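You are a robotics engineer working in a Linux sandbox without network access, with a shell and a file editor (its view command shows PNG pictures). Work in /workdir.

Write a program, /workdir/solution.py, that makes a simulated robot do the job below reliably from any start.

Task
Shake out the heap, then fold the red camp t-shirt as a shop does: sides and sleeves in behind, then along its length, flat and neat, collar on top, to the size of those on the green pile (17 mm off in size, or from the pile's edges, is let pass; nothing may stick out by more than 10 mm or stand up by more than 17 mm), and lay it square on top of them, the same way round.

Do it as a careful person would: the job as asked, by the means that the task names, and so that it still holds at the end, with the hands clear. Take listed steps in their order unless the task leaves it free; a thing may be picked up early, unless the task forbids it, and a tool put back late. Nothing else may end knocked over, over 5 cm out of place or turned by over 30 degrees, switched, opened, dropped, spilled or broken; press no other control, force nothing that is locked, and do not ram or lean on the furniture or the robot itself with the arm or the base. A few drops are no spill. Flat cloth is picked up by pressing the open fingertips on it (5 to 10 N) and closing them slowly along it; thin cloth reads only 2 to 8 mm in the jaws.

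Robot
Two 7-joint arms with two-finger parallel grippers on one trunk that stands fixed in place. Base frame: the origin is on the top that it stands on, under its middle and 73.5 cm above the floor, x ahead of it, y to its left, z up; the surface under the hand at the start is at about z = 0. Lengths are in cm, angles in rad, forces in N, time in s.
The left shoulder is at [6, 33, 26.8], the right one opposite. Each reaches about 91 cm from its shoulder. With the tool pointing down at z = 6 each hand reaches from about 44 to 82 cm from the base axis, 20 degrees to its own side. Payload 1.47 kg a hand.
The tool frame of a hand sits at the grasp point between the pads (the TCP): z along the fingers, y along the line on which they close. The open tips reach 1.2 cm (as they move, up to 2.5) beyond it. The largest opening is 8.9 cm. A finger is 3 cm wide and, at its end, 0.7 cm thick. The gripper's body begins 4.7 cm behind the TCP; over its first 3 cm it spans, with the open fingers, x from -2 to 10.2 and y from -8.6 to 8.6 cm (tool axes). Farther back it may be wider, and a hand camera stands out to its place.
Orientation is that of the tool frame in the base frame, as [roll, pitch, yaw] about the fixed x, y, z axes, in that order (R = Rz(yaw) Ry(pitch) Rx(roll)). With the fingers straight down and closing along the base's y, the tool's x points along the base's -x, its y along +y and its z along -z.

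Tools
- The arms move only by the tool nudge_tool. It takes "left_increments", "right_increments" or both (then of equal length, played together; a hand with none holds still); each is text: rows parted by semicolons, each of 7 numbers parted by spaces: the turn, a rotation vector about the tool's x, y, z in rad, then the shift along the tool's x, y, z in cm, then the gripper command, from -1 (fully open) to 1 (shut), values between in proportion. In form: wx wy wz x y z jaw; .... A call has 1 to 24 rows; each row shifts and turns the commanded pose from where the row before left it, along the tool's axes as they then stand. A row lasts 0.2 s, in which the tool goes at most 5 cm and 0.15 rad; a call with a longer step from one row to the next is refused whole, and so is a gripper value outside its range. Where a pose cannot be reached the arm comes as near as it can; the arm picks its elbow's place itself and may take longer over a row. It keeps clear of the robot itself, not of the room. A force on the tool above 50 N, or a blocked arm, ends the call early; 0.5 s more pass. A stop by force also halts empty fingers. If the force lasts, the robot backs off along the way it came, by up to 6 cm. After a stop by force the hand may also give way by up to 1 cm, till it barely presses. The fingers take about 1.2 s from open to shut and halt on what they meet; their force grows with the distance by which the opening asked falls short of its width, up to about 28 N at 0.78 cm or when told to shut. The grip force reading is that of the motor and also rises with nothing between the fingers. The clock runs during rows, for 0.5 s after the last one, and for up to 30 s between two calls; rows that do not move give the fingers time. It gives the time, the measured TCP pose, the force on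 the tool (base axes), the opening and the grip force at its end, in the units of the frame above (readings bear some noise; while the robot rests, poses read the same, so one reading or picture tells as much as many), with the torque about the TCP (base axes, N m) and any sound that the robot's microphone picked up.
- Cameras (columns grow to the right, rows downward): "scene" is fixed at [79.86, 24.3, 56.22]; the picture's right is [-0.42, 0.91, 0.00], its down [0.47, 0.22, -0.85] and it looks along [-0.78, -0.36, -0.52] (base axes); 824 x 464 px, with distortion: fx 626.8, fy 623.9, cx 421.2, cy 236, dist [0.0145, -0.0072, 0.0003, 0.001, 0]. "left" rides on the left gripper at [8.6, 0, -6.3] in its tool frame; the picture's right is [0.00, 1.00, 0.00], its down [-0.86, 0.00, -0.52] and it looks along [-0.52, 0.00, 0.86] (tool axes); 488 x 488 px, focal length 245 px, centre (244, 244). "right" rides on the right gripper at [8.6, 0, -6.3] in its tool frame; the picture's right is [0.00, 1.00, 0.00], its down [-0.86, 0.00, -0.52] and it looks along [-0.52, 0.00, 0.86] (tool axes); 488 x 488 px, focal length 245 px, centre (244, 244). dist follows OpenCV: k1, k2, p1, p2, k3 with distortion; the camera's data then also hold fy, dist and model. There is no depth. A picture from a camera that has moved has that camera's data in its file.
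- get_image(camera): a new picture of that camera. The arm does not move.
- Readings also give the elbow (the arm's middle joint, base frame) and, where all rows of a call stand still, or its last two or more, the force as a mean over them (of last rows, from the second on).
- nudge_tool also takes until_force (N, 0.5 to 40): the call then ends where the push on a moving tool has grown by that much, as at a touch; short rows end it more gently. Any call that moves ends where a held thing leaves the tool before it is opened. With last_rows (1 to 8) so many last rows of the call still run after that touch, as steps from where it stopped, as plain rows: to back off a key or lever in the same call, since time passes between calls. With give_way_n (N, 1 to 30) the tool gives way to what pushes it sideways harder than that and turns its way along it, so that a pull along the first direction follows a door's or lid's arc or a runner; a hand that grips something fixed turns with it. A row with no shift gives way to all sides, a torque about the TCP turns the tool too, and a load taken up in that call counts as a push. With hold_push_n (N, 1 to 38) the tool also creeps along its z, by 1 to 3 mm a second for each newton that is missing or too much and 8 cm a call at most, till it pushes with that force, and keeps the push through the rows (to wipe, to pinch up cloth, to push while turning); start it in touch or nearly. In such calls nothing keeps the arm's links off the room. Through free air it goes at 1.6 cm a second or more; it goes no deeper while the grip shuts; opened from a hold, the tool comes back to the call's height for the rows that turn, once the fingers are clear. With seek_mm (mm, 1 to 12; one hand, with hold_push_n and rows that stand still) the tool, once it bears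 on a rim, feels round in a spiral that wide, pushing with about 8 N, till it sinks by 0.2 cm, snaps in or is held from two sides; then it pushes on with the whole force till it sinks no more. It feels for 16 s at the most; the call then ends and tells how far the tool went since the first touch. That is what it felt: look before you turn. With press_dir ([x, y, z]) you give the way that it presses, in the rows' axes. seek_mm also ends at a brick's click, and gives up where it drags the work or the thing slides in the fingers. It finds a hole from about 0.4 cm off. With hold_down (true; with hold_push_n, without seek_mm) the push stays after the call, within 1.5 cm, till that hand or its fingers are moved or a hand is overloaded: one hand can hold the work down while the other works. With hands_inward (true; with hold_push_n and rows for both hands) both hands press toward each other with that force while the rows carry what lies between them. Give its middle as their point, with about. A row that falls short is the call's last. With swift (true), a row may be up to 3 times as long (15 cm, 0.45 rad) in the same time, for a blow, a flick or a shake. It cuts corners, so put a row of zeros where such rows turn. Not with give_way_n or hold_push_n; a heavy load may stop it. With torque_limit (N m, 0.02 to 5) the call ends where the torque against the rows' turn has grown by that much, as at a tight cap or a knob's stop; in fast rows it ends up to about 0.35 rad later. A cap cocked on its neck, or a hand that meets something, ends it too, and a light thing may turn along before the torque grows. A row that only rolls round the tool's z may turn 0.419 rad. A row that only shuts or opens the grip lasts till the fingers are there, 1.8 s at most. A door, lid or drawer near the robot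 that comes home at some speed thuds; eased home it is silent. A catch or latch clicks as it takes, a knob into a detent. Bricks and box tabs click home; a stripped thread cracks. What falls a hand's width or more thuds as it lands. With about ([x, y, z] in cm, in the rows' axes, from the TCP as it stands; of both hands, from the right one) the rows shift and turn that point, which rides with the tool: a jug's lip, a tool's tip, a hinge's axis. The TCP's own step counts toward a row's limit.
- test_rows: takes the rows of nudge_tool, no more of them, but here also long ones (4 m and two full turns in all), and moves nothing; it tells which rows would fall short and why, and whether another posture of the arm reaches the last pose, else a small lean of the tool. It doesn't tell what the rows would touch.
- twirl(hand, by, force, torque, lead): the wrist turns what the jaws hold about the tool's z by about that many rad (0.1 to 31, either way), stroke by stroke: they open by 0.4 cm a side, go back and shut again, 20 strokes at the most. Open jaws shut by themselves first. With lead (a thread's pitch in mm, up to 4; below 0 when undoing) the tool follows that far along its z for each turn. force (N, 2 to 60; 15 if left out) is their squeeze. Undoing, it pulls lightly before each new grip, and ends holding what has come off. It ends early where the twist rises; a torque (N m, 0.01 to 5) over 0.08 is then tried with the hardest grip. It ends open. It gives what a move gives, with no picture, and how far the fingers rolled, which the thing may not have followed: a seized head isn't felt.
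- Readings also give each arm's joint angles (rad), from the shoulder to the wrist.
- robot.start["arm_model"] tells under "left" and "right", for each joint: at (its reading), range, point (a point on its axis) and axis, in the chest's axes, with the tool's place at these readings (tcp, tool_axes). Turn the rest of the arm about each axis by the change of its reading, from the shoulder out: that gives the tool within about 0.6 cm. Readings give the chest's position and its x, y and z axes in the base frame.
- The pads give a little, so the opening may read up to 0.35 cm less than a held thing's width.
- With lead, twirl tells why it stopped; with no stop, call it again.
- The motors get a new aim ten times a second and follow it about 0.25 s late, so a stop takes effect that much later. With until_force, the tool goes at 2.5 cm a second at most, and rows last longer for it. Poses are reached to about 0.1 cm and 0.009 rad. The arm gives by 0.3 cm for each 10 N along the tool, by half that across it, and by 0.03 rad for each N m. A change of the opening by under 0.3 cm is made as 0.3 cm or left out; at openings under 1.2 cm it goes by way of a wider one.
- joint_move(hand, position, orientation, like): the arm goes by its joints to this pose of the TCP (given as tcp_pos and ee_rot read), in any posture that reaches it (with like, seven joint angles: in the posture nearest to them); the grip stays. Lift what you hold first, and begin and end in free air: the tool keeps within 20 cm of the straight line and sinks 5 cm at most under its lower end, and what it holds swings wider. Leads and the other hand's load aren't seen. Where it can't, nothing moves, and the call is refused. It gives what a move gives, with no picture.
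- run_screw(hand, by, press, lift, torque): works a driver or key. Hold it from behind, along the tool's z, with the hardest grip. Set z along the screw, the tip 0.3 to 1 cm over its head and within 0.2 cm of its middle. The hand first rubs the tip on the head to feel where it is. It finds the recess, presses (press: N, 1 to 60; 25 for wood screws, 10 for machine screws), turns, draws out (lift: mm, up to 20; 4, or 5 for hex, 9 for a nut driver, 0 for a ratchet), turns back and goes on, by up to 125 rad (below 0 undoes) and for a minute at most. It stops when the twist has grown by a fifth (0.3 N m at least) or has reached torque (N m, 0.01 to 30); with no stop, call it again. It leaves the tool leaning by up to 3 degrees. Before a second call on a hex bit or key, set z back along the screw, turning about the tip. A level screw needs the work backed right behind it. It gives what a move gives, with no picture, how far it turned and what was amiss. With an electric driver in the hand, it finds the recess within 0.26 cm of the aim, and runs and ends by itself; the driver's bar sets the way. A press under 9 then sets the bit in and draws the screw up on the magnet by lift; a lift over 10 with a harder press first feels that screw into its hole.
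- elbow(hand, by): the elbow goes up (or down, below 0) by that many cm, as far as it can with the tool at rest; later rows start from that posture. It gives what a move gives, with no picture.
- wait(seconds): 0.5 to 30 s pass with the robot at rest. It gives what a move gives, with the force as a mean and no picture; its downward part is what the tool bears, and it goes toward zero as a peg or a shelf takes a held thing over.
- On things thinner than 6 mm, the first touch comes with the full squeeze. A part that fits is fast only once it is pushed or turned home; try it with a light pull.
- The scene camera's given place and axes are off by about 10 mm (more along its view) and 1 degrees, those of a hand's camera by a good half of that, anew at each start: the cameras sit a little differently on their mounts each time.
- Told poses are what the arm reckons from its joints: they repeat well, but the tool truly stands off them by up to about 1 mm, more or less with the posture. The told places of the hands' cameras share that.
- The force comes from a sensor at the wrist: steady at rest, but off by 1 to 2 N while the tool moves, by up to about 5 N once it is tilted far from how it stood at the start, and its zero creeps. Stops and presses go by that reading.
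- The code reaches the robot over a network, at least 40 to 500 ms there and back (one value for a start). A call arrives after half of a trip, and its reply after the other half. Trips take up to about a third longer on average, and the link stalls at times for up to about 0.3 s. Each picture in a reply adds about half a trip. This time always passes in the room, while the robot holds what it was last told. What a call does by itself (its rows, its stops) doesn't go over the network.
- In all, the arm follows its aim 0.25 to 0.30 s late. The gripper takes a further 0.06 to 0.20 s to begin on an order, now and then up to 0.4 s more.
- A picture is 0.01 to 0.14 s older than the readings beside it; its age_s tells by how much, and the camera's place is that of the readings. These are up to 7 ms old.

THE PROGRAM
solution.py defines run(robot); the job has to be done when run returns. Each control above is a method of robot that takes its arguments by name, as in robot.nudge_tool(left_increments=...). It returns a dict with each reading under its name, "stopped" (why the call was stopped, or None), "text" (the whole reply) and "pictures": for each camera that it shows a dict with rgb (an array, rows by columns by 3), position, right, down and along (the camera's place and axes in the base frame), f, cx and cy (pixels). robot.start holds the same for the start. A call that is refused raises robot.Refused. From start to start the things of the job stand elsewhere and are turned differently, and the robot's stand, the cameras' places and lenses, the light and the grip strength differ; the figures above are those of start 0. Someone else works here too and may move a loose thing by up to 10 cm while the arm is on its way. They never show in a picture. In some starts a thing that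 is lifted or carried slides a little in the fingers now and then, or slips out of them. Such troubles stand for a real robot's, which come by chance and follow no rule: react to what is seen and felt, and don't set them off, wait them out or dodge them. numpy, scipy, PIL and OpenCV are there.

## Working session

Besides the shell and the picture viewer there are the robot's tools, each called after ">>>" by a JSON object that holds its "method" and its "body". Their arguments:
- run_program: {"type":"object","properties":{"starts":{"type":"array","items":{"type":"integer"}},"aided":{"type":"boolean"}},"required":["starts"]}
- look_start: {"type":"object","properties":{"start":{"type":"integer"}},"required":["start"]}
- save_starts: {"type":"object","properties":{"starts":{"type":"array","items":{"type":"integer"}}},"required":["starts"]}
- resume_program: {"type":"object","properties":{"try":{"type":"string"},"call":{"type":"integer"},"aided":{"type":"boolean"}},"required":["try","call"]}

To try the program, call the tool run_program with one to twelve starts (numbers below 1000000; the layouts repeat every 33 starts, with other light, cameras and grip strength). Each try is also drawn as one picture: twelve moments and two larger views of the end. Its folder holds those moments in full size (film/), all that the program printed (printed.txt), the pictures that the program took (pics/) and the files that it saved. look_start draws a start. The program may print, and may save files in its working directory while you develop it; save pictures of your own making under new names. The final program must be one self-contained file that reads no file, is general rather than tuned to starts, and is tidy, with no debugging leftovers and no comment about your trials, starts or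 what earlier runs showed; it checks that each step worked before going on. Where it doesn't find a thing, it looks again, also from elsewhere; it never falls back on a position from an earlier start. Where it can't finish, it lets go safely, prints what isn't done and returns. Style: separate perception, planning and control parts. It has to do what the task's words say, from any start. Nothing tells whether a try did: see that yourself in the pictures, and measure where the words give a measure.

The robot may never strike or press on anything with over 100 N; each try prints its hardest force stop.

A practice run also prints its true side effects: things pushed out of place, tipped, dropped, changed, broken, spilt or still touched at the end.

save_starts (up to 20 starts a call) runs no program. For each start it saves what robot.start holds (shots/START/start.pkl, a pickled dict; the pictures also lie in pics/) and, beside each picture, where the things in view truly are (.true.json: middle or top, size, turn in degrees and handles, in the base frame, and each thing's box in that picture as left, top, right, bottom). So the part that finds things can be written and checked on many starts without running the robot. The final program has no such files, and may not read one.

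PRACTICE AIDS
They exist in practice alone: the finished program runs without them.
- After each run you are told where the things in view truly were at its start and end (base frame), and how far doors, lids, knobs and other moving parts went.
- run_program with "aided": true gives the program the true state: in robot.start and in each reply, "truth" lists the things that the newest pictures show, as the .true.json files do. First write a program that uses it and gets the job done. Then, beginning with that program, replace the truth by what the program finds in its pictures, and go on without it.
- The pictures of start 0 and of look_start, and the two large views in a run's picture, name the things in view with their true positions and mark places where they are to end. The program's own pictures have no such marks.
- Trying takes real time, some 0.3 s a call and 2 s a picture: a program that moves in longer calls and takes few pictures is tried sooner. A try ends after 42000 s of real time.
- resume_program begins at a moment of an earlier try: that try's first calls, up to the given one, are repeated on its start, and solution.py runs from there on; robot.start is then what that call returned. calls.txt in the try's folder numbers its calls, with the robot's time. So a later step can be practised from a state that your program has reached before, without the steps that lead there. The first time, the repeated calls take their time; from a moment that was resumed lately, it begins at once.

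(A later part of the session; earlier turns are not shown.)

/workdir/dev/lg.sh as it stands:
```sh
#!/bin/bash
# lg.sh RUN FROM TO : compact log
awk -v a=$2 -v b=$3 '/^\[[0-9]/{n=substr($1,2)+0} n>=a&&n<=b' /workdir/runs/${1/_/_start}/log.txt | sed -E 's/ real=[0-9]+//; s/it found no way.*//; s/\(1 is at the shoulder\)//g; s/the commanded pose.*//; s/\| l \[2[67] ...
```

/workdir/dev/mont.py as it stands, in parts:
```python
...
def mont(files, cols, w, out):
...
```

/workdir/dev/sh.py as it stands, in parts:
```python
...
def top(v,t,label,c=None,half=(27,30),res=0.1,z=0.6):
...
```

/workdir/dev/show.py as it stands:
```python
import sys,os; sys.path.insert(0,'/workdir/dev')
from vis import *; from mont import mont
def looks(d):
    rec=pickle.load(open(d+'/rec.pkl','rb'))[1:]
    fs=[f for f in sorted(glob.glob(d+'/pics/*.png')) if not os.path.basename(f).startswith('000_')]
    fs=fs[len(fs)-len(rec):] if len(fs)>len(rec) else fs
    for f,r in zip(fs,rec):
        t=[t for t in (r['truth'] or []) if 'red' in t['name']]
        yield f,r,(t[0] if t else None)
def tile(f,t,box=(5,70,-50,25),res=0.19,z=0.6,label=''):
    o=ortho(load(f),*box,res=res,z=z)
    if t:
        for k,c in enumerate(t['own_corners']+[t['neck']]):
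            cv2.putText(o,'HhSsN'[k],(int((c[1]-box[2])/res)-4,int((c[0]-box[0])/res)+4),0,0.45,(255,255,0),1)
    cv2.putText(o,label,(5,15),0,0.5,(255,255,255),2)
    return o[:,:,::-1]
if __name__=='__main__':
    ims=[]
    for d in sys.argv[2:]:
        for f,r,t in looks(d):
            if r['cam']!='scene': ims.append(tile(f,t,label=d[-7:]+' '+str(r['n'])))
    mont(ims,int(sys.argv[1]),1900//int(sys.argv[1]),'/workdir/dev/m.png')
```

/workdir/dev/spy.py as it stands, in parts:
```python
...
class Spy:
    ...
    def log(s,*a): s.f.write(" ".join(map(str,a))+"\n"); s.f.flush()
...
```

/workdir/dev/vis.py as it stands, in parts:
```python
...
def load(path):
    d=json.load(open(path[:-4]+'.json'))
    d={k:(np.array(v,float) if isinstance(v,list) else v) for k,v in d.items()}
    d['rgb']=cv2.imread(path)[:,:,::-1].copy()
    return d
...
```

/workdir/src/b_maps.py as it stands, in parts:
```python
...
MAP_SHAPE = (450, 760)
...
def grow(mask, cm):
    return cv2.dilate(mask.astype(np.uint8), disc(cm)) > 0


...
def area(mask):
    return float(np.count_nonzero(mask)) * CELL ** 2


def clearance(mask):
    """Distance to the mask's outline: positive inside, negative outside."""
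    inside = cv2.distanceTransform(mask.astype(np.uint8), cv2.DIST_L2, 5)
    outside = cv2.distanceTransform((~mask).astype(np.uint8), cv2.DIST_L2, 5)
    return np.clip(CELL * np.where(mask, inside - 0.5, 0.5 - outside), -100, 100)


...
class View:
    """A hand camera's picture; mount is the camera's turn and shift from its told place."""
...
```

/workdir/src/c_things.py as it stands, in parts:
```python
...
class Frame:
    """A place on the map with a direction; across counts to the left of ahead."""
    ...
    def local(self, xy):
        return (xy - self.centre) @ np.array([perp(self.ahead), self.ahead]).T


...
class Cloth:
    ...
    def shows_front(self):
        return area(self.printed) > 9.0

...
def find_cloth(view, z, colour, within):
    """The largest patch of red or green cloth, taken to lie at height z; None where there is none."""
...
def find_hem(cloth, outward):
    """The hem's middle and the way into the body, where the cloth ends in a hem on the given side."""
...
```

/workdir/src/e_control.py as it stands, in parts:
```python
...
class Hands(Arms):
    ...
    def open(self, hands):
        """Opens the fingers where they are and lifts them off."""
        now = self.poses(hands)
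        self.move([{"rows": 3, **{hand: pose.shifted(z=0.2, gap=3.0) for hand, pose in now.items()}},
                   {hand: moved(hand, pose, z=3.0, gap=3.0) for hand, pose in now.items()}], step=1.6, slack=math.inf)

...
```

View /workdir/dev/m.png

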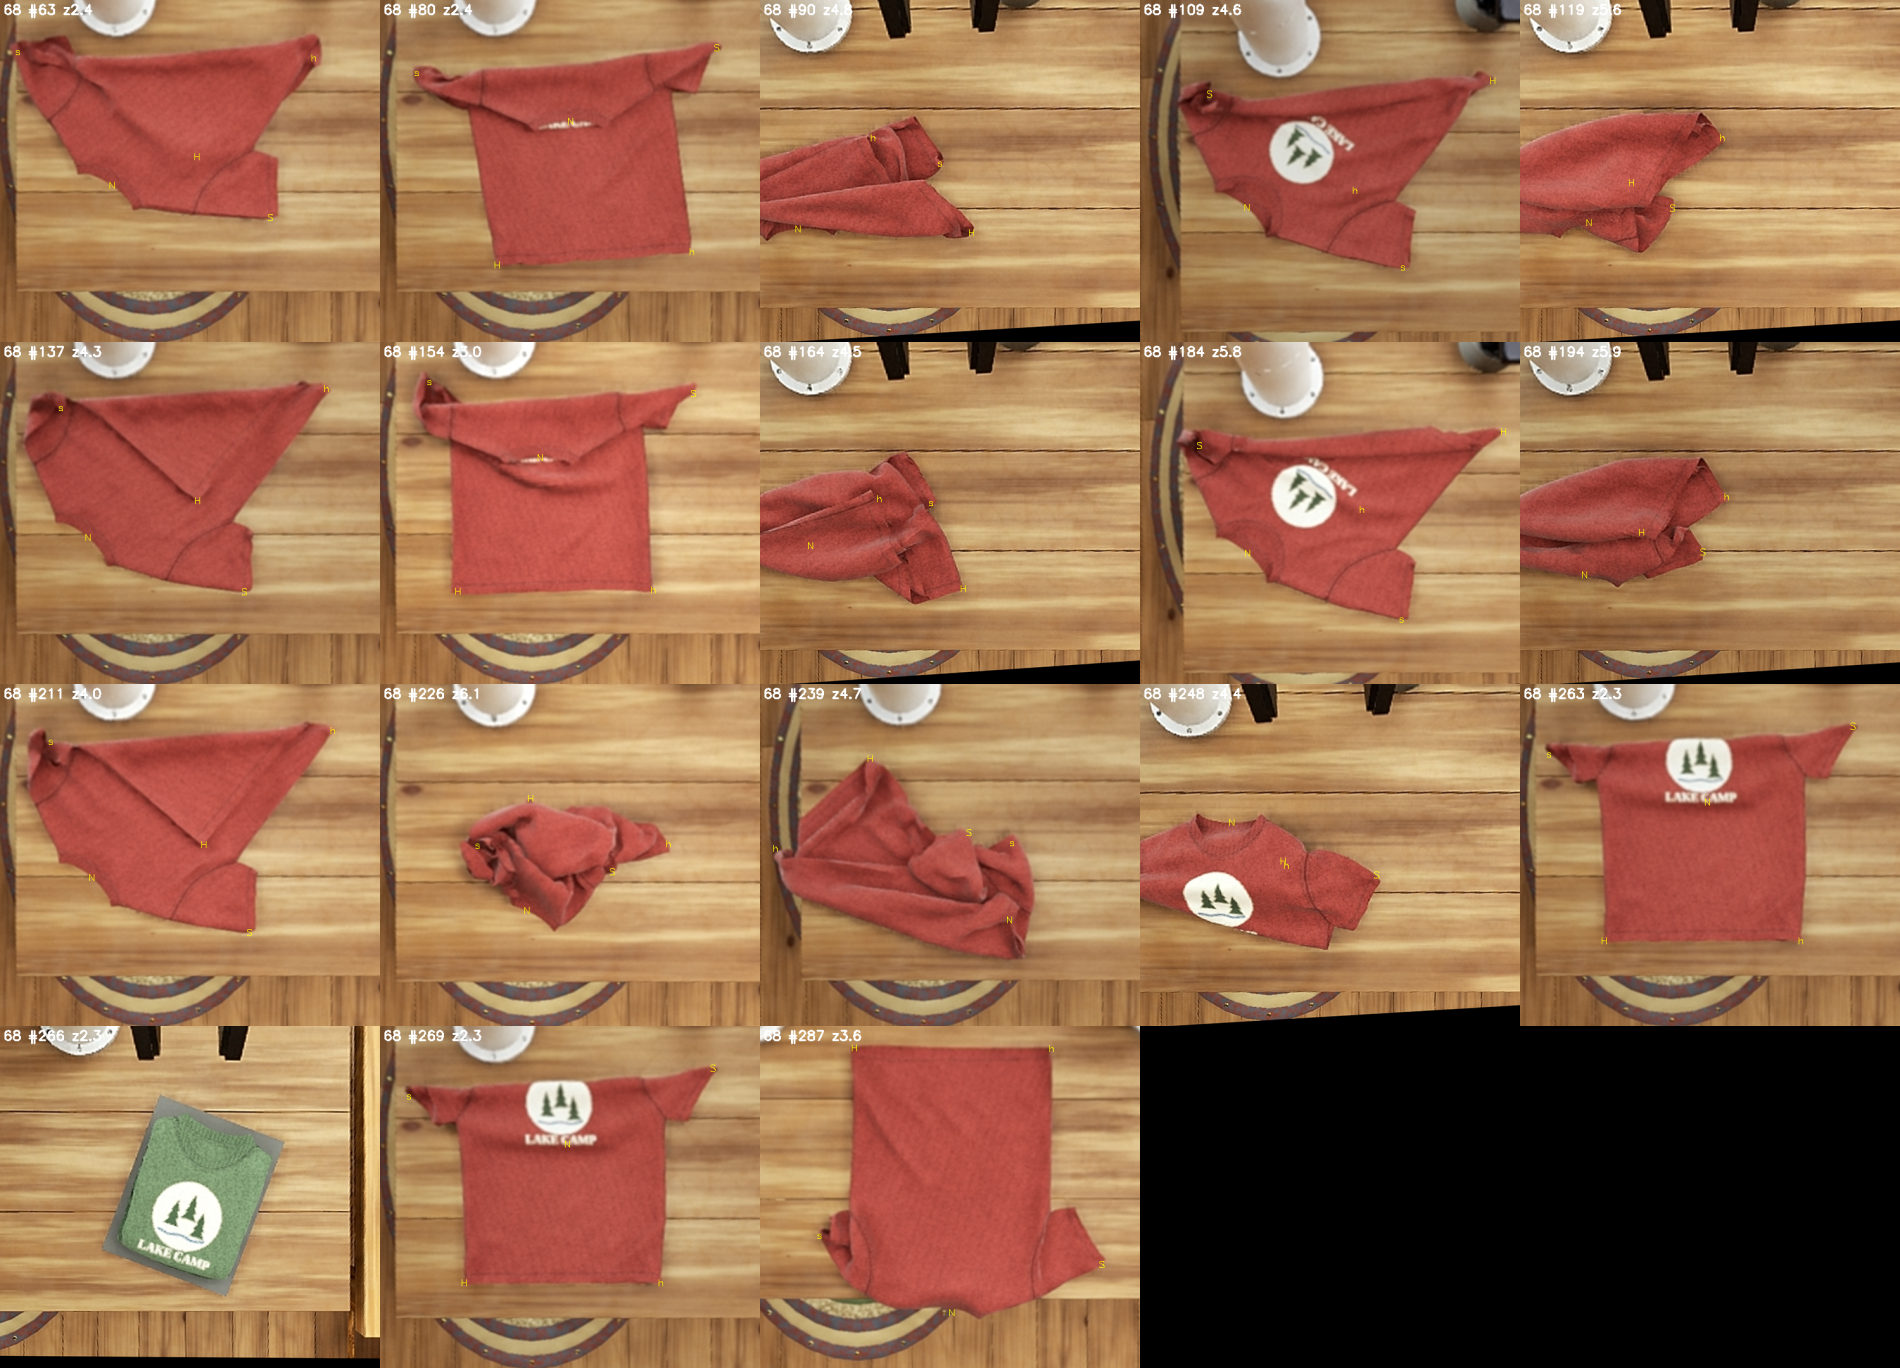

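```bash
cd /workdir; cat dev/sh.py; cat > dev/dr.py <<'EOF'
"all airing drapes: perceived area, print, hem, against truth"
from sh import *
import re,ast,sys
ims=[]
for d in sorted(sum((glob.glob('/workdir/runs/'+p) for p in sys.argv[2:]),[])):
    rec=pickle.load(open(d+'/rec.pkl','rb')); N=rec[0]['notes']; M=N['mounts']
    table=np.unpackbits(N['table'])[:MAP_SHAPE[0]*MAP_SHAPE[1]].reshape(MAP_SHAPE)>0
    air=Frame(**N['airing'])
    lines=open(d+'/log.txt').read().split('\n')
    want=[]; state=0; last=None; src=None
    for l in lines:
        m=re.match(r'\[(\d+)\] (\S+)( \S+ (\S+))?',l)
        if not m: continue
        if m[2] in('take_sleeves/carry','take_far_tip/carry','take_hem/carry'): src=m[2][5:8]
        if m[2]=='drape/carry' and src!='hem': state=1; last=None; s0=src
        elif state and m[2]=='look' and 'seek' in l: last=int(m[1])
        elif state and last and (m[2] in('test',) or '/take' in m[2]): want.append((last,s0)); state=0
    L={r['n']:(f,r,t) for f,r,t in looks(d)}
    ns=sorted(L)
    for n,s0 in want:
        f,r,t=L[n]
        v=View(r['cam'],load(f),M[r['cam']]); c=find_cloth(v,0.6,'red',grow(table,6))
        if not c or not t: continue
        hem=find_hem(c,air.ahead); C=np.array(t['own_corners'])[:,:2]; loc=air.local(C)
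        deep=area(c.printed&(clearance(c.mask)>4))
        tag='hem' if hem else '   '
        side=''
        if hem: side='front' if loc[1,0]>loc[0,0] else 'BACK'
        print(d[-11:],n,s0,tag,f"area {area(c.mask):.0f} print {area(c.printed):.1f} deep {deep:.1f}",side)
        if (sys.argv[1]=='hem' and hem and not c.shows_front()) or (sys.argv[1]=='no' and not hem and not c.shows_front()): ims.append(top(v,t,d[-2:]+f' #{n} {side} {area(c.mask):.0f}'))
mont(ims[:48],8,237,'/workdir/dev/m.png')
EOF
cd dev; python3 dr.py hem '037*' '036*' > /tmp/dr.txt; grep hem /tmp/dr.txt
```

```text
import sys; sys.path.insert(0,'/workdir/dev')
from show import *
exec("".join(open(f'/workdir/src/{n}.py').read() for n in ('a_head','b_maps','c_things')))
def views(d,skip=('survey',)):
    rec=pickle.load(open(d+'/rec.pkl','rb')); M=rec[0].get('notes',{}).get('mounts') or {h:np.zeros(6) for h in HANDS}
    for f,r,t in looks(d):
        if r['cam']!='scene' and not any(s in r['tag'] for s in skip): yield View(r['cam'],load(f),M[r['cam']]),r,t
def top(v,t,label,c=None,half=(27,30),res=0.1,z=0.6):
    c=v.eye[:2] if c is None else c
    X,Y=np.meshgrid(np.arange(-half[0],half[0],res)+c[0],np.arange(-half[1],half[1],res)+c[1],indexing='ij')
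    im=cv2.remap(v.rgb,v.pixel(np.stack([X,Y],-1),z).astype(np.float32),None,cv2.INTER_CUBIC)[:,:,::-1].copy()
    if t:
        for k,q in enumerate(t['own_corners']+[t['neck']]):
            cv2.putText(im,'HhSsN'[k],(int((q[1]-Y[0,0])/res)-4,int((q[0]-X[0,0])/res)+4),0,0.5,(0,255,255),1)
        label+=f" z{t['top_z']}"
    cv2.putText(im,label,(5,22),0,0.7,(255,255,255),2); return im
if __name__=='__main__':
    cols=int(sys.argv[1]); ims=[top(v,t,d.split('/')[-1].replace('start','')+' '+str(r['n'])) for d in sys.argv[2:] for v,r,t in views(d)]
    mont(ims,cols,min(600,1900//cols),'/workdir/dev/m.png')
036_start37 124 sle hem area 1045 print 10.2 deep 10.2 front
036_start37 255 sle hem area 1083 print 2.9 deep 2.9 front
036_start41 108 sle hem area 1049 print 2.3 deep 2.3 front
036_start43 192 far hem area 886 print 0.0 deep 0.0 front
036_start45 83 sle hem area 1009 print 0.0 deep 0.0 front
036_start45 217 sle hem area 1078 print 3.2 deep 3.2 front
036_start50 81 sle hem area 968 print 0.0 deep 0.0 front
036_start50 250 sle hem area 1048 print 1.6 deep 1.6 front
036_start54 69 far hem area 1074 print 82.4 deep 45.0 front
036_start54 203 far hem area 1058 print 9.0 deep 9.0 front
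036_start54 328 sle hem area 1053 print 18.7 deep 18.7 front
036_start55 243 far hem area 1029 print 13.2 deep 13.2 front
036_start58 111 sle hem area 1090 print 9.0 deep 9.0 front
036_start63 162 sle hem area 1051 print 34.8 deep 34.8 front
036_start63 285 sle hem area 1054 print 0.0 deep 0.0 front
036_start64 64 far hem area 1214 print 0.0 deep 0.0 BACK
036_start64 128 sle hem area 1052 print 0.5 deep 0.5 front
036_start64 233 sle hem area 1026 print 0.0 deep 0.0 front
036_start65 114 sle hem area 1097 print 54.7 deep 54.7 front
037_start67 343 sle hem area 1033 print 0.0 deep 0.0 front
037_start68 80 sle hem area 1045 print 3.6 deep 3.6 front
037_start68 154 sle hem area 1004 print 0.9 deep 0.9 front
037_start68 269 far hem area 1084 print 90.6 deep 54.3 front
037_start70 66 far hem area 1089 print 0.0 deep 0.0 BACK
037_start70 115 sle hem area 1060 print 8.1 deep 8.1 front
037_start70 188 sle hem area 1027 print 0.0 deep 0.0 front
037_start78 79 sle hem area 972 print 0.0 deep 0.0 BACK
037_start78 125 sle hem area 1040 print 0.0 deep 0.0 front
037_start78 200 sle hem area 1032 print 0.0 deep 0.0 front
037_start78 369 sle hem area 1022 print 0.0 deep 0.0 front
037_start80 107 sle hem area 1013 print 0.0 deep 0.0 front
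037_start80 181 sle hem area 1026 print 0.0 deep 0.0 front
037_start80 389 sle hem area 1022 print 0.0 deep 0.0 front
037_start84 129 far hem area 1011 print 0.0 deep 0.0 BACK
037_start84 175 sle hem area 1019 print 0.0 deep 0.0 front
037_start84 249 sle hem area 1024 print 0.0 deep 0.0 front
037_start86 83 sle hem area 1018 print 0.0 deep 0.0 BACK
037_start86 130 sle hem area 1023 print 0.0 deep 0.0 front
037_start86 202 sle hem area 995 print 0.0 deep 0.0 front
037_start86 314 sle hem area 995 print 0.0 deep 0.0 front
037_start86 390 sle hem area 1006 print 0.0 deep 0.0 front
037_start87 108 sle hem area 1002 print 0.0 deep 0.0 front
037_start87 181 sle hem area 1014 print 0.0 deep 0.0 front
037_start87 340 sle hem area 1048 print 0.0 deep 0.0 front
037_start87 416 sle hem area 1016 print 0.0 deep 0.0 front
037_start91 80 sle hem area 1062 print 8.8 deep 0.0 BACK
037_start91 126 sle hem area 999 print 0.0 deep 0.0 front
037_start91 200 sle hem area 1012 print 0.0 deep 0.0 front
037_start96 83 sle hem area 999 print 0.0 deep 0.0 BACK
037_start96 135 sle hem area 1047 print 13.7 deep 13.7 front
037_start96 331 sle hem area 1092 print 6.2 deep 6.2 front
037_start97 93 far hem area 1145 print 55.8 deep 55.8 front
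037_start97 302 sle hem area 999 print 0.0 deep 0.0 front
```

View /workdir/dev/m.png

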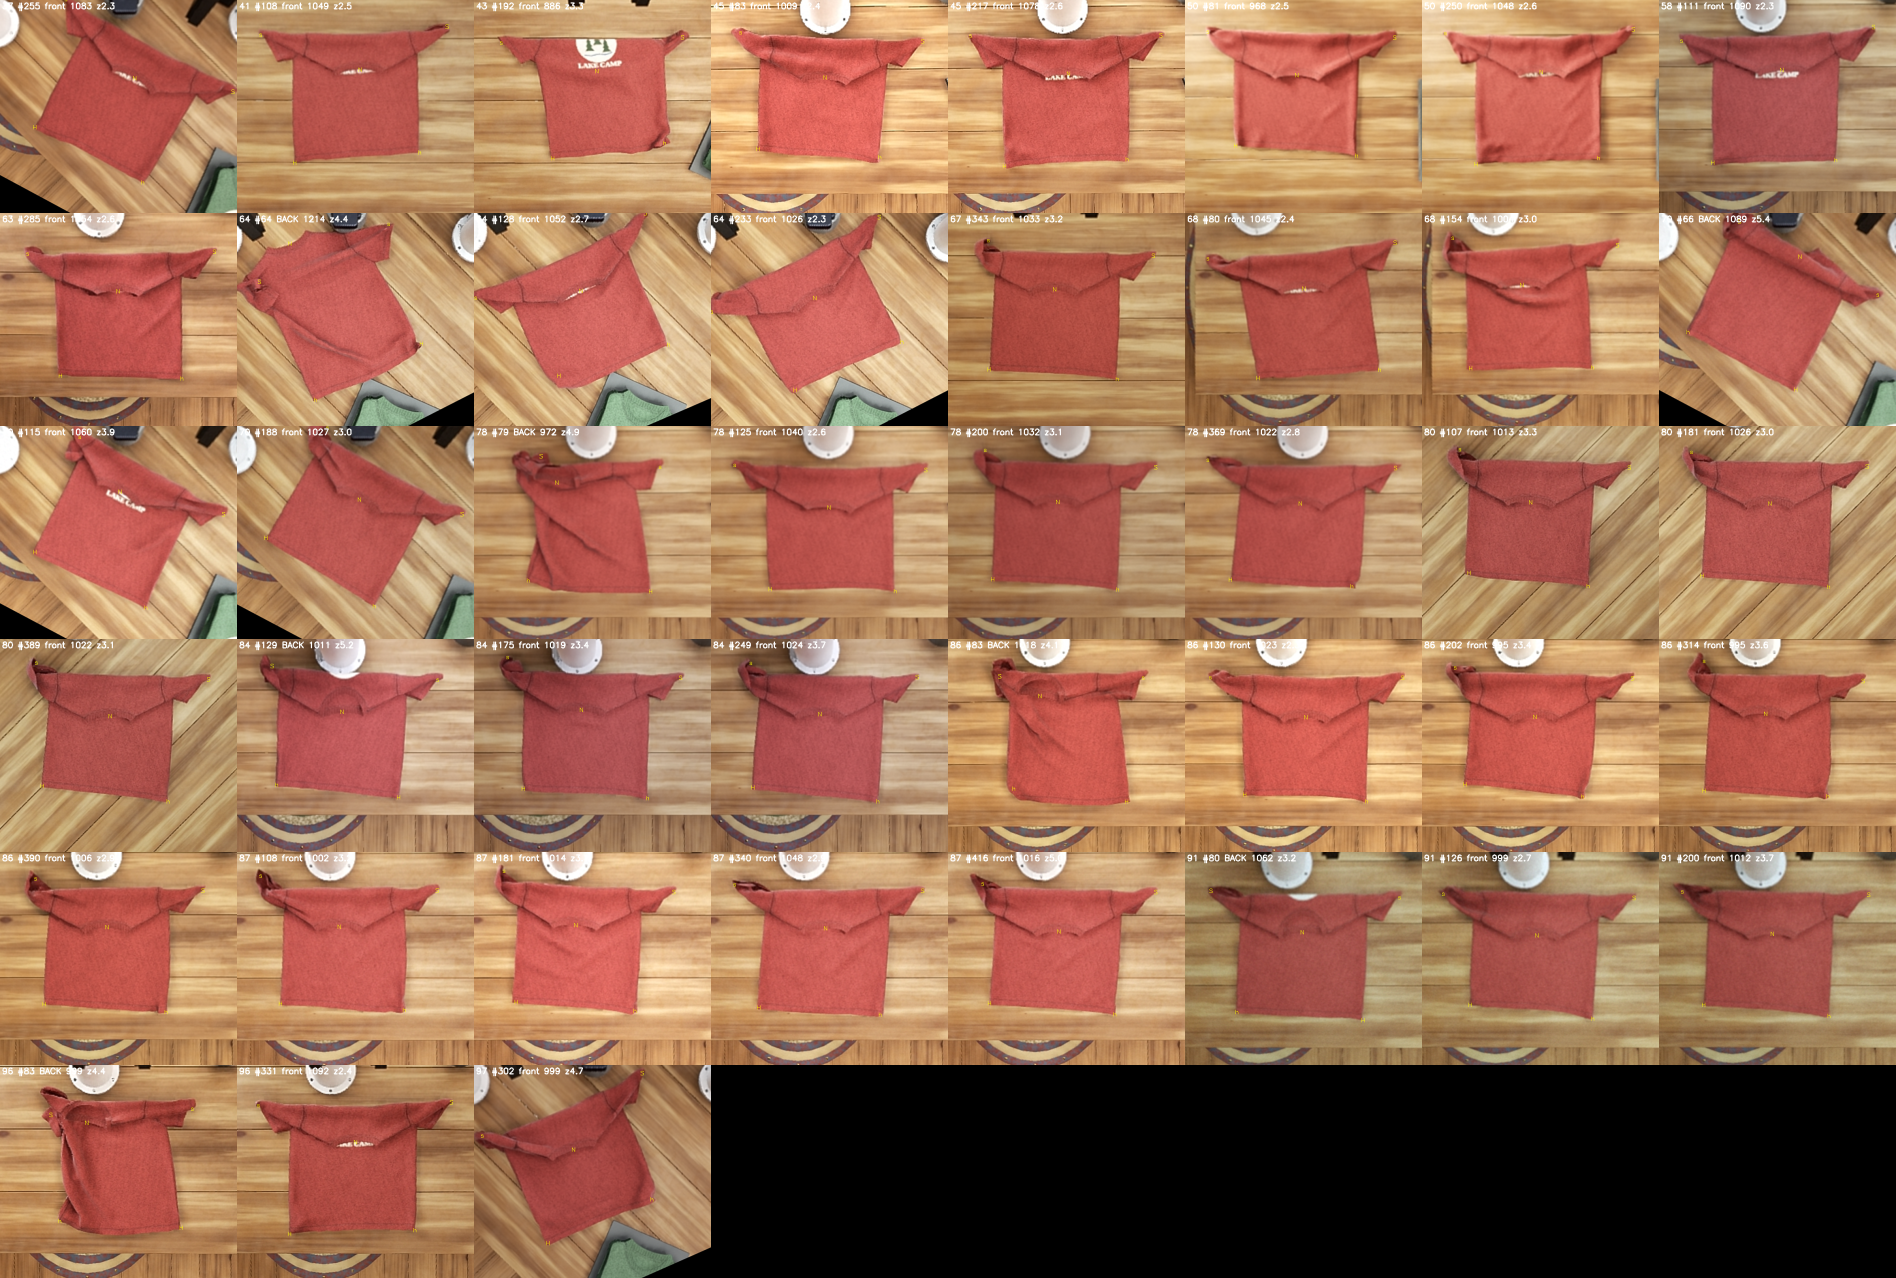

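```bash
grep -v hem /tmp/dr.txt | awk '{print $1,$2,$3,$5,$7,$9}' | column -c 200
```

```text
bash: column: command not found
```

```bash
cd /workdir/dev; grep -v hem /tmp/dr.txt | awk '{printf "%s#%s %s a%s p%s d%s | ",substr($1,1,3) substr($1,10),$2,$3,$5,$7,$9; if(NR%5==0) print ""}'; python3 dr.py no '037*' '036*' >/dev/null
```

```text
03637#70 far a1076 p85.4 d85.4 | 03637#104 far a774 p0.0 d0.0 | 03637#235 far a1004 p0.0 d0.0 | 03641#63 far a813 p67.8 d65.5 | 03641#89 far a911 p0.0 d0.0 | 
03643#67 far a449 p0.0 d0.0 | 03643#108 far a684 p0.0 d0.0 | 03643#130 sle a1150 p85.8 d85.8 | 03643#159 far a1083 p87.6 d87.6 | 03645#65 far a940 p0.0 d0.0 | 
03645#157 far a509 p0.0 d0.0 | 03645#199 far a989 p0.0 d0.0 | 03650#62 far a892 p0.0 d0.0 | 03650#189 far a584 p0.0 d0.0 | 03650#231 far a909 p1.8 d0.9 | 
03651#68 far a393 p0.0 d0.0 | 03651#110 far a535 p0.0 d0.0 | 03651#157 far a519 p1.7 d0.0 | 03654#308 far a869 p0.0 d0.0 | 03655#66 far a534 p0.0 d0.0 | 
03655#109 far a717 p20.2 d20.2 | 03655#150 far a683 p14.8 d14.7 | 03655#189 far a674 p0.0 d0.0 | 03655#213 sle a856 p10.4 d10.4 | 03658#62 far a947 p57.2 d57.2 | 
03658#92 far a939 p0.0 d0.0 | 03658#221 far a815 p0.0 d0.0 | 03663#63 far a607 p26.3 d22.5 | 03663#114 far a859 p80.6 d79.4 | 03663#143 far a798 p0.0 d0.0 | 
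03663#264 far a920 p0.0 d0.0 | 03664#110 far a1000 p0.0 d0.0 | 03664#214 far a899 p0.0 d0.0 | 03665#66 far a765 p33.0 d33.0 | 03665#95 far a785 p0.0 d0.0 | 
03665#208 far a482 p0.0 d0.0 | 03665#251 far a739 p0.0 d0.0 | 03767#63 far a532 p0.0 d0.0 | 03767#82 sle a1111 p82.5 d82.5 | 03767#107 far a916 p59.7 d19.6 | 
03767#134 far a544 p0.0 d0.0 | 03767#152 sle a953 p81.0 d46.2 | 03767#177 far a981 p89.8 d89.6 | 03767#202 far a958 p76.1 d76.1 | 03767#263 far a771 p0.0 d0.0 | 
03767#281 sle a1070 p0.0 d0.0 | 03767#300 sle a858 p31.1 d31.1 | 03767#325 far a962 p0.0 d0.0 | 03767#370 far a1007 p90.8 d90.3 | 03767#395 far a964 p0.0 d0.0 | 
03768#63 far a901 p0.0 d0.0 | 03768#109 far a863 p87.6 d87.3 | 03768#137 far a996 p0.0 d0.0 | 03768#184 far a880 p88.4 d87.4 | 03768#211 far a984 p0.0 d0.0 | 
03770#97 far a843 p0.0 d0.0 | 03770#144 far a1012 p83.8 d83.8 | 03770#171 far a955 p0.0 d0.0 | 03770#214 far a924 p82.0 d81.4 | 03770#281 far a713 p0.0 d0.0 | 
03770#298 sle a1025 p79.2 d79.2 | 03770#323 far a901 p0.0 d0.0 | 03778#61 far a779 p1.1 d1.1 | 03778#108 far a1007 p0.0 d0.0 | 03778#154 far a884 p85.5 d85.4 | 
03778#183 far a979 p0.0 d0.0 | 03778#263 far a570 p0.0 d0.0 | 03778#308 far a627 p0.0 d0.0 | 03778#327 sle a1065 p74.4 d74.4 | 03778#352 far a813 p0.0 d0.0 | 
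03780#62 far a749 p36.6 d36.6 | 03780#88 far a977 p0.0 d0.0 | 03780#138 far a901 p80.0 d80.0 | 03780#163 far a942 p0.0 d0.0 | 03780#209 far a897 p81.0 d80.7 | 
03780#271 far a802 p0.0 d0.0 | 03780#290 sle a623 p23.9 d3.4 | 03780#310 sle a622 p0.0 d0.0 | 03780#328 sle a1053 p0.0 d0.0 | 03780#345 sle a872 p15.8 d15.8 | 
03780#370 far a927 p0.0 d0.0 | 03784#65 far a756 p0.0 d0.0 | 03784#91 sle a913 p0.0 d0.0 | 03784#157 far a929 p0.0 d0.0 | 03784#203 far a855 p80.7 d80.4 | 
03784#231 far a924 p0.0 d0.0 | 03784#277 far a921 p82.8 d81.8 | 03786#65 far a859 p0.2 d0.2 | 03786#113 far a957 p0.0 d0.0 | 03786#157 far a894 p90.1 d89.5 | 
03786#185 far a938 p0.0 d0.0 | 03786#269 far a914 p26.2 d26.2 | 03786#297 far a890 p0.0 d0.0 | 03786#344 far a873 p88.2 d86.5 | 03786#372 far a922 p0.0 d0.0 | 
03786#420 far a908 p91.2 d89.2 | 03787#63 far a773 p70.4 d70.2 | 03787#91 far a970 p0.0 d0.0 | 03787#136 far a872 p87.4 d86.4 | 03787#164 far a976 p0.0 d0.0 | 
03787#210 far a1006 p89.9 d89.9 | 03787#279 far a675 p0.0 d0.0 | 03787#297 sle a1194 p78.6 d78.6 | 03787#322 far a873 p0.0 d0.0 | 03787#370 far a857 p84.0 d83.1 | 
03787#398 far a992 p0.0 d0.0 | 03791#63 far a754 p0.0 d0.0 | 03791#108 far a957 p0.0 d0.0 | 03791#154 far a892 p84.2 d83.0 | 03791#182 far a980 p0.0 d0.0 | 
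03791#270 far a612 p0.0 d0.0 | 03796#65 far a857 p0.0 d0.0 | 03796#113 far a884 p0.0 d0.0 | 03796#244 far a493 p0.0 d0.0 | 03796#261 sle a1073 p84.1 d84.1 | 
03796#286 far a846 p52.5 d13.9 | 03796#314 far a986 p0.0 d0.0 | 03796#360 far a871 p85.2 d83.6 | 03796#388 far a956 p0.0 d0.0 | 03797#64 far a955 p77.3 d77.3 | 
03797#201 far a676 p3.7 d3.7 | 03797#218 sle a1018 p0.0 d0.0 | 03797#239 sle a737 p0.0 d0.0 | 03797#256 sle a1232 p81.6 d81.6 | 03797#282 far a942 p0.0 d0.0 | 
03797#332 far a929 p90.0 d87.2 | 
```

View /workdir/dev/m.png

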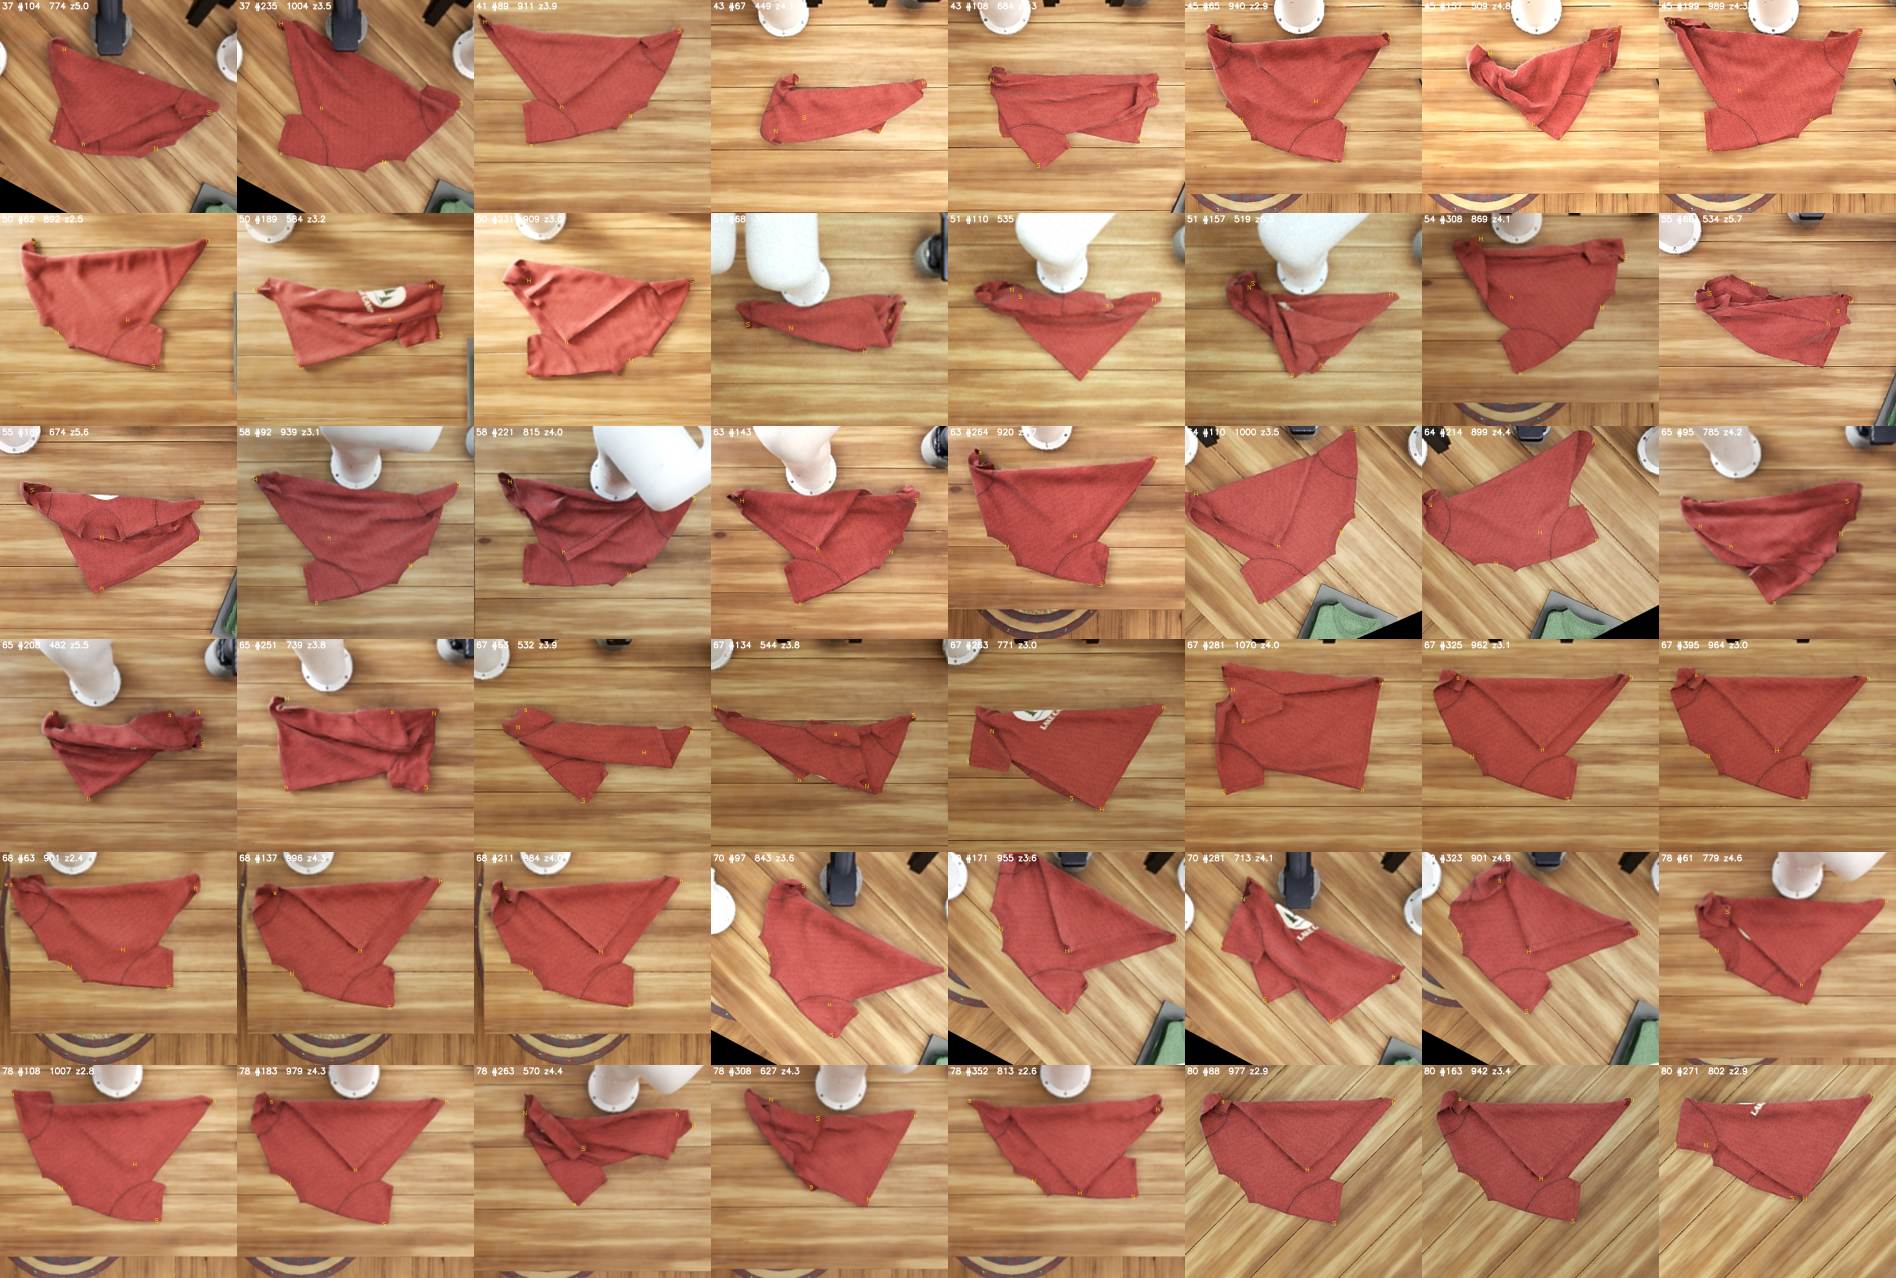

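```bash
cd /workdir; dev/lg.sh 037_81 36 48 | cut -c1-330; dev/lg.sh 037_78 203 212 | cut -c1-330;  python3 - <<'EOF'
import pickle
for s in (81,78):
    print(pickle.load(open(f'/workdir/runs/037_start{s}/rec.pkl','rb'))[0]['notes']['airing'])
EOF
ls runs/037_start81/pics | sed -n 10,30p
```

```text
[36] look right seek/look [[[42.8, -48.7, 3.1], [45.7, -56.2, 2.7], [47.9, -50.1, 6.2], [48.4, -28.9, 1.4]], [50.5, -52.4, 3.5], 0.29, 6.6]
[37] travel/swing t=69.4 | r [47.8,-31.3,18.6] F[0.1,0.0,0.0] g2.0 e56 j0.2,1.5 
[38] test take/can_reach
[39] take/take t=71.3 | r [47.8,-31.1,3.7] F[-0.1,0.1,-0.1] g4.0 e54 j0.1,1.5 
[40] take/take t=74.4 | r [48.0,-30.6,2.6] F[0.8,-1.9,6.6] g0.83 e54 j0.1,1.5 
[41] trail/carry t=77.9 | r [42.6,-23.0,58.1] F[0.0,-0.1,-1.2] g0.47 e56 j0.2,1.7 
[42] shake/carry t=81.2 | r [42.7,-23.1,58.1] F[0.0,-0.1,-0.9] g0.47 e56 j0.2,1.7 
[43] trail/carry t=86.3 | r [48.7,-58.5,4.4] F[0.1,0.9,0.0] g0.47 e52 j-0.2,0.8 
[-] REFUSED joint_move travel/swing left [36, -22, 42] 
[-] REFUSED joint_move travel/swing left [36, -22, 42] 
[44] look left take_far_tip/look [[[37.0, -33.8, 0.2], [41.5, -19.3, 0.4], [44.3, -25.0, 0.1], [48.6, -56.5, 1.8]], [53.1, -48.0, 0.7], 0.39, 5.1]
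## Starting again: the shirt has not come along
[45] put_down/open t=89.0 | r [48.7,-58.4,7.4] F[0.1,-0.1,-0.1] g2.99 e53 j-0.2,0.8 
[46] put_down/travel t=90.3 | r [48.8,-58.4,18.5] F[-0.1,0.1,-0.3] g2.99 e55 j-0.3,0.9 
[47] travel/swing t=92.2 
[48] travel/swing t=94.8 | r [37.6,-36.0,49.8] F[0.0,-0.2,-0.5] g2.99 e54 j-0.0,-0.2 
[203] take/take t=397.9 | r [14.4,-12.2,3.7] F[0.4,-0.1,0.2] g4.0 e55 j0.6,-1.2 
[204] take/take t=400.9 | r [14.7,-12.7,2.5] F[-0.4,0.0,7.1] g0.49 e56 j0.6,-1.2 
[205] trail/carry t=404.6 | r [30.2,-25.2,58.2] F[0.2,0.0,-0.5] g0.49 e56 j-0.1,-1.2 
[206] shake/carry t=407.3 | r [30.2,-25.2,58.3] F[-0.2,0.1,-0.8] g0.49 e56 j-0.1,-1.2 
[207] trail/carry t=412.6 | r [30.9,-61.1,4.5] F[0.2,0.3,0.0] g0.49 e55 j-1.2,-2.6 
[208] travel/raise_elbows t=413.6 | r [30.9,-61.0,4.5] F[0.2,0.3,0.3] g0.49 e55 j-1.2,-2.6 
[-] REFUSED joint_move travel/swing left [23, -23, 42] 
[-] REFUSED joint_move travel/swing left [23, -23, 42] 
[209] look left take_far_tip/look [[[41.2, -18.7, 0.4], [25.3, -34.4, 1.7], [31.0, -59.3, 3.0], [28.9, -24.7, 0.1]], [36.5, -49.2, 0.2], 0.4, 4.7]
## Starting again: the shirt has not come along
[210] put_down/open t=416.4 | r [30.9,-61.1,7.5] F[-0.1,0.3,0.0] g2.95 e56 j-1.3,-2.3 
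[211] travel/raise_elbows t=417.4 | r [30.9,-61.1,7.5] F[0.3,0.0,-0.1] g2.95 e56 j-1.3,-2.3 
[212] put_down/travel t=418.6 | r [30.8,-61.0,18.6] F[0.2,-0.1,0.2] g2.95 e54 j-0.9,-2.1 
{'centre': array([ 29., -33.]), 'ahead': array([0.99026807, 0.1391731 ])}
{'centre': array([ 15., -33.]), 'ahead': array([1., 0.])}
006_right.png
010_left.json
010_left.png
011_right.json
011_right.png
014_left.json
014_left.png
015_right.json
015_right.png
019_left.json
019_left.png
020_right.json
020_right.png
024_right.json
024_right.png
026_right.json
026_right.png
043_right.json
043_right.png
045_right.json
045_right.png
```

```bash
cd /workdir; dev/lg.sh 037_70 336 345 | cut -c1-300; echo; dev/lg.sh 037_78 254 266 | cut -c1-300; echo;  dev/lg.sh 037_84 84 92 | cut -c1-300; echo; dev/lg.sh 037_91 276 300 | cut -c1-300; python3 dev/sv.py 4 037_70:322:340 037_78:254:263 037_84:62:91 037_91:267:300
```

```text
[336] travel/swing t=735.3 | r [4.4,-10.2,18.4] F[-0.1,-0.1,0.3] g2.0 e49 j-0.1,0.6 
[337] travel/swing t=737.9 | r [21.1,1.8,49.9] F[-0.2,-0.2,0.2] g2.0 e57 j0.1,1.7 
[338] look right seek/look [[[14.5, -13.0, 1.0], [40.4, -3.0, 0.6], [21.4, 23.7, 0.6], [5.0, -4.4, 1.7]], [23.0, -2.4, 0.7], 0.46, 5.1]
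[339] look right seek/look [[[14.5, -13.0, 1.0], [40.4, -3.0, 0.6], [21.4, 23.7, 0.6], [5.0, -4.4, 1.7]], [23.0, -2.4, 0.7], 0.46, 5.1]
## Starting again: the arms do not reach
[340] travel/swing t=741.8 
## CAP

[254] look right seek/look [[[15.8, -12.8, 1.3], [13.0, -16.9, 1.9], [21.7, -40.8, 3.0], [35.7, -42.8, 0.5]], [12.6, -55.5, 0.6], 0.41, 4.4]
[255] travel/swing t=504.9 | r [20.4,-38.6,49.9] F[0.2,0.2,0.3] g2.03 e47 j0.0,-0.6 
[256] look right seek/look [[[15.8, -12.8, 1.3], [13.0, -16.9, 1.9], [21.7, -40.8, 3.0], [35.7, -42.8, 0.5]], [12.6, -55.5, 0.6], 0.41, 4.4]
[257] look right seek/look [[[15.8, -12.8, 1.3], [13.0, -16.9, 1.9], [21.7, -40.8, 3.0], [35.7, -42.8, 0.5]], [12.6, -55.5, 0.6], 0.41, 4.4]
[258] travel/swing t=507.4 | r [33.6,-42.1,18.4] F[0.1,0.0,0.1] g2.03 e53 j0.5,0.2 
[-] REFUSED joint_move travel/swing left [14, -16, 18] 
[-] REFUSED joint_move travel/swing left [14, -16, 18] 
[-] REFUSED joint_move travel/swing left [14, -16, 18] 
[259] travel/swing t=509.6 | r [33.6,-42.0,18.4] F[0.1,0.0,0.3] g2.03 e54 j0.3,1.2 
[-] REFUSED joint_move travel/swing left [14, -16, 18] 
[-] REFUSED joint_move travel/swing left [14, -16, 18] 
[260] travel/swing t=511.9 | r [33.6,-42.1,18.5] F[0.3,0.1,0.5] g2.03 e53 j-0.4,-0.0 
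[-] REFUSED joint_move travel/swing left [14, -16, 18] 
## Starting again: the arms do not reach
[261] travel/swing t=513.6 
[262] travel/swing t=515.5 | r [20.4,-38.6,49.9] F[0.2,0.1,0.2] g2.03 e47 j0.0,-0.6 
[263] look right seek/look [[[15.8, -12.8, 1.3], [13.0, -16.9, 1.9], [21.7, -40.8, 3.0], [35.7, -42.8, 0.5]], [12.6, -55.5, 0.6], 0.41, 4.4]
[264] travel/swing t=519.4 | r [13.7,-15.9,18.4] F[0.2,0.0,0.2] g2.03 e45 j0.0,1.8 
[265] test take/can_reach
[266] take/take t=522.2 | r [13.7,-15.8,3.8] F[0.2,-0.2,0.3] g4.03 e49 j-1.0,2.5 

[84] look right seek/look [[[46.1, -14.8, 0.2], [40.5, -45.5, 1.1], [8.6, -41.6, 1.5], [13.8, -12.0, 0.9]], [17.0, -38.0, 3.3], 0.63, 5.8]
[85] look right seek/look [[[46.1, -14.8, 0.2], [40.5, -45.5, 1.1], [8.6, -41.6, 1.5], [13.8, -12.0, 0.9]], [17.0, -38.0, 3.3], 0.63, 5.8]
[-] REFUSED joint_move travel/swing right [12, -46, 18] 
[86] travel/swing t=187.2 | l [44.8,-16.4,18.5] F[-0.5,0.1,0.1] g2.0 e48 j0.0,-1.5 | r [23.1,-29.0,49.9] F[-0.4,-0.7,0.1] g2.04 e48 j0.0,0.2 
[-] REFUSED joint_move travel/swing right [12, -46, 18] 
[-] REFUSED joint_move travel/swing right [12, -46, 18] 
[87] travel/swing t=190.5 | l [44.6,-16.5,18.5] F[-0.5,0.5,0.0] g2.0 e48 j0.0,-2.3 | r [23.1,-29.0,49.9] F[-0.4,-0.5,0.2] g2.04 e48 j0.0,0.2 
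[-] REFUSED joint_move travel/swing right [12, -46, 18] 
## Starting again: the arms do not reach
[88] travel/swing t=192.8 | l [44.7,-16.5,18.5] F[-0.4,0.5,0.2] g2.0 e48 j0.0,-2.3 
[89] travel/swing t=196.3 
[90] travel/swing t=198.6 | r [23.1,-29.0,50.0] F[-0.2,-0.6,0.2] g2.04 e48 j0.0,0.2 
[91] look right seek/look [[[46.1, -14.8, 0.2], [40.5, -45.5, 1.1], [8.6, -41.6, 1.5], [13.8, -12.0, 0.9]], [17.0, -38.0, 3.3], 0.63, 5.8]
[92] travel/swing t=201.9 | r [13.8,-13.5,18.4] F[-0.1,-0.3,0.2] g2.04 e46 j0.4,-1.3 

[276] take_sleeves/carry t=545.3 | l [37.1,-14.1,43.0] F[0.9,-2.8,-0.4] g0.4 e52 j-0.1,-0.6 | r [37.2,-43.5,43.2] F[0.0,2.5,-0.3] g0.51 e55 j-0.4,1.4 
[277] stretch/carry t=546.5 | l [37.1,-13.8,43.1] F[0.6,-3.1,-0.4] g0.4 e52 j-0.1,-0.6 | r [37.2,-43.9,43.2] F[0.0,3.5,-0.1] g0.51 e55 j-0.4,1.4 STOP stopped in row 3 (left hand): the force on the tool changed by as much as was asked; 
[278] stretch/carry t=547.6 | l [37.1,-13.5,43.0] F[0.5,-4.0,-0.5] g0.4 e53 j-0.1,-0.6 | r [37.1,-44.0,43.2] F[0.1,3.9,0.0] g0.51 e55 j-0.4,1.4 STOP stopped in row 3 (left hand): the force on the tool changed by as much as was asked; 
[279] shake/carry t=549.8 | l [37.1,-13.5,43.3] F[0.9,-3.8,-0.6] g0.4 e53 j-0.1,-0.6 | r [37.1,-44.0,43.2] F[0.0,4.4,0.2] g0.51 e55 j-0.4,1.4 
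[280] drape/carry t=554.3 | l [15.2,-14.6,3.2] F[1.5,-2.5,1.8] g0.4 e52 j0.1,-0.2 | r [15.6,-44.0,3.6] F[3.3,2.7,12.5] g0.51 e51 j-0.8,1.1 
[281] test release/can_reach
[282] test release/can_reach
[283] release/release t=556.6 | l [11.9,-14.5,6.1] F[0.5,-0.2,0.3] g2.03 e53 j0.1,-0.1 | r [12.5,-43.9,6.2] F[0.3,0.6,0.0] g2.0 e46 j-0.7,1.0 
[284] look/travel t=557.6 | l [12.0,-14.6,11.9] F[0.4,-0.2,0.0] g2.03 e55 j0.1,-0.1 | r [12.5,-43.9,14.4] F[0.2,-0.1,0.2] g2.0 e41 j-0.5,1.1  left hand out of reach, approached as far as the arm can: row 2 (row 2: the arm would meet the other arm; short by 2.5
[285] travel/swing t=560.6 | r [12.5,-43.9,14.4] F[0.2,0.5,-0.1] g2.0 e42 j-0.5,1.1 
[286] travel/swing t=562.5 | r [24.1,-29.0,49.9] F[0.3,0.2,0.1] g2.0 e49 j-0.0,0.3 
[287] look right seek/look [[[14.2, -17.4, 0.9], [13.6, -39.2, 1.5], [9.4, -40.3, 5.0], [45.4, -28.2, 0.2]], [25.1, -40.8, 0.4], 0.43, 5.5]
[288] look right seek/look [[[14.2, -17.4, 0.9], [13.6, -39.2, 1.5], [9.4, -40.3, 5.0], [45.4, -28.2, 0.2]], [25.1, -40.8, 0.4], 0.43, 5.5]
[-] REFUSED joint_move travel/swing right [13, -45, 18] 
[289] travel/swing t=566.6 | l [43.1,-27.8,18.5] F[0.6,-0.3,0.2] g2.03 e43 j0.0,-2.4 | r [24.1,-29.1,49.9] F[0.3,0.3,0.4] g2.0 e49 j-0.0,0.3 
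[-] REFUSED joint_move travel/swing right [13, -45, 18] 
## Starting again: the arms do not reach
[290] travel/swing t=568.6 | l [43.1,-27.7,18.5] F[0.7,-0.5,0.1] g2.03 e43 j0.0,-2.4 
[291] travel/swing t=572.0 
## CAP
```

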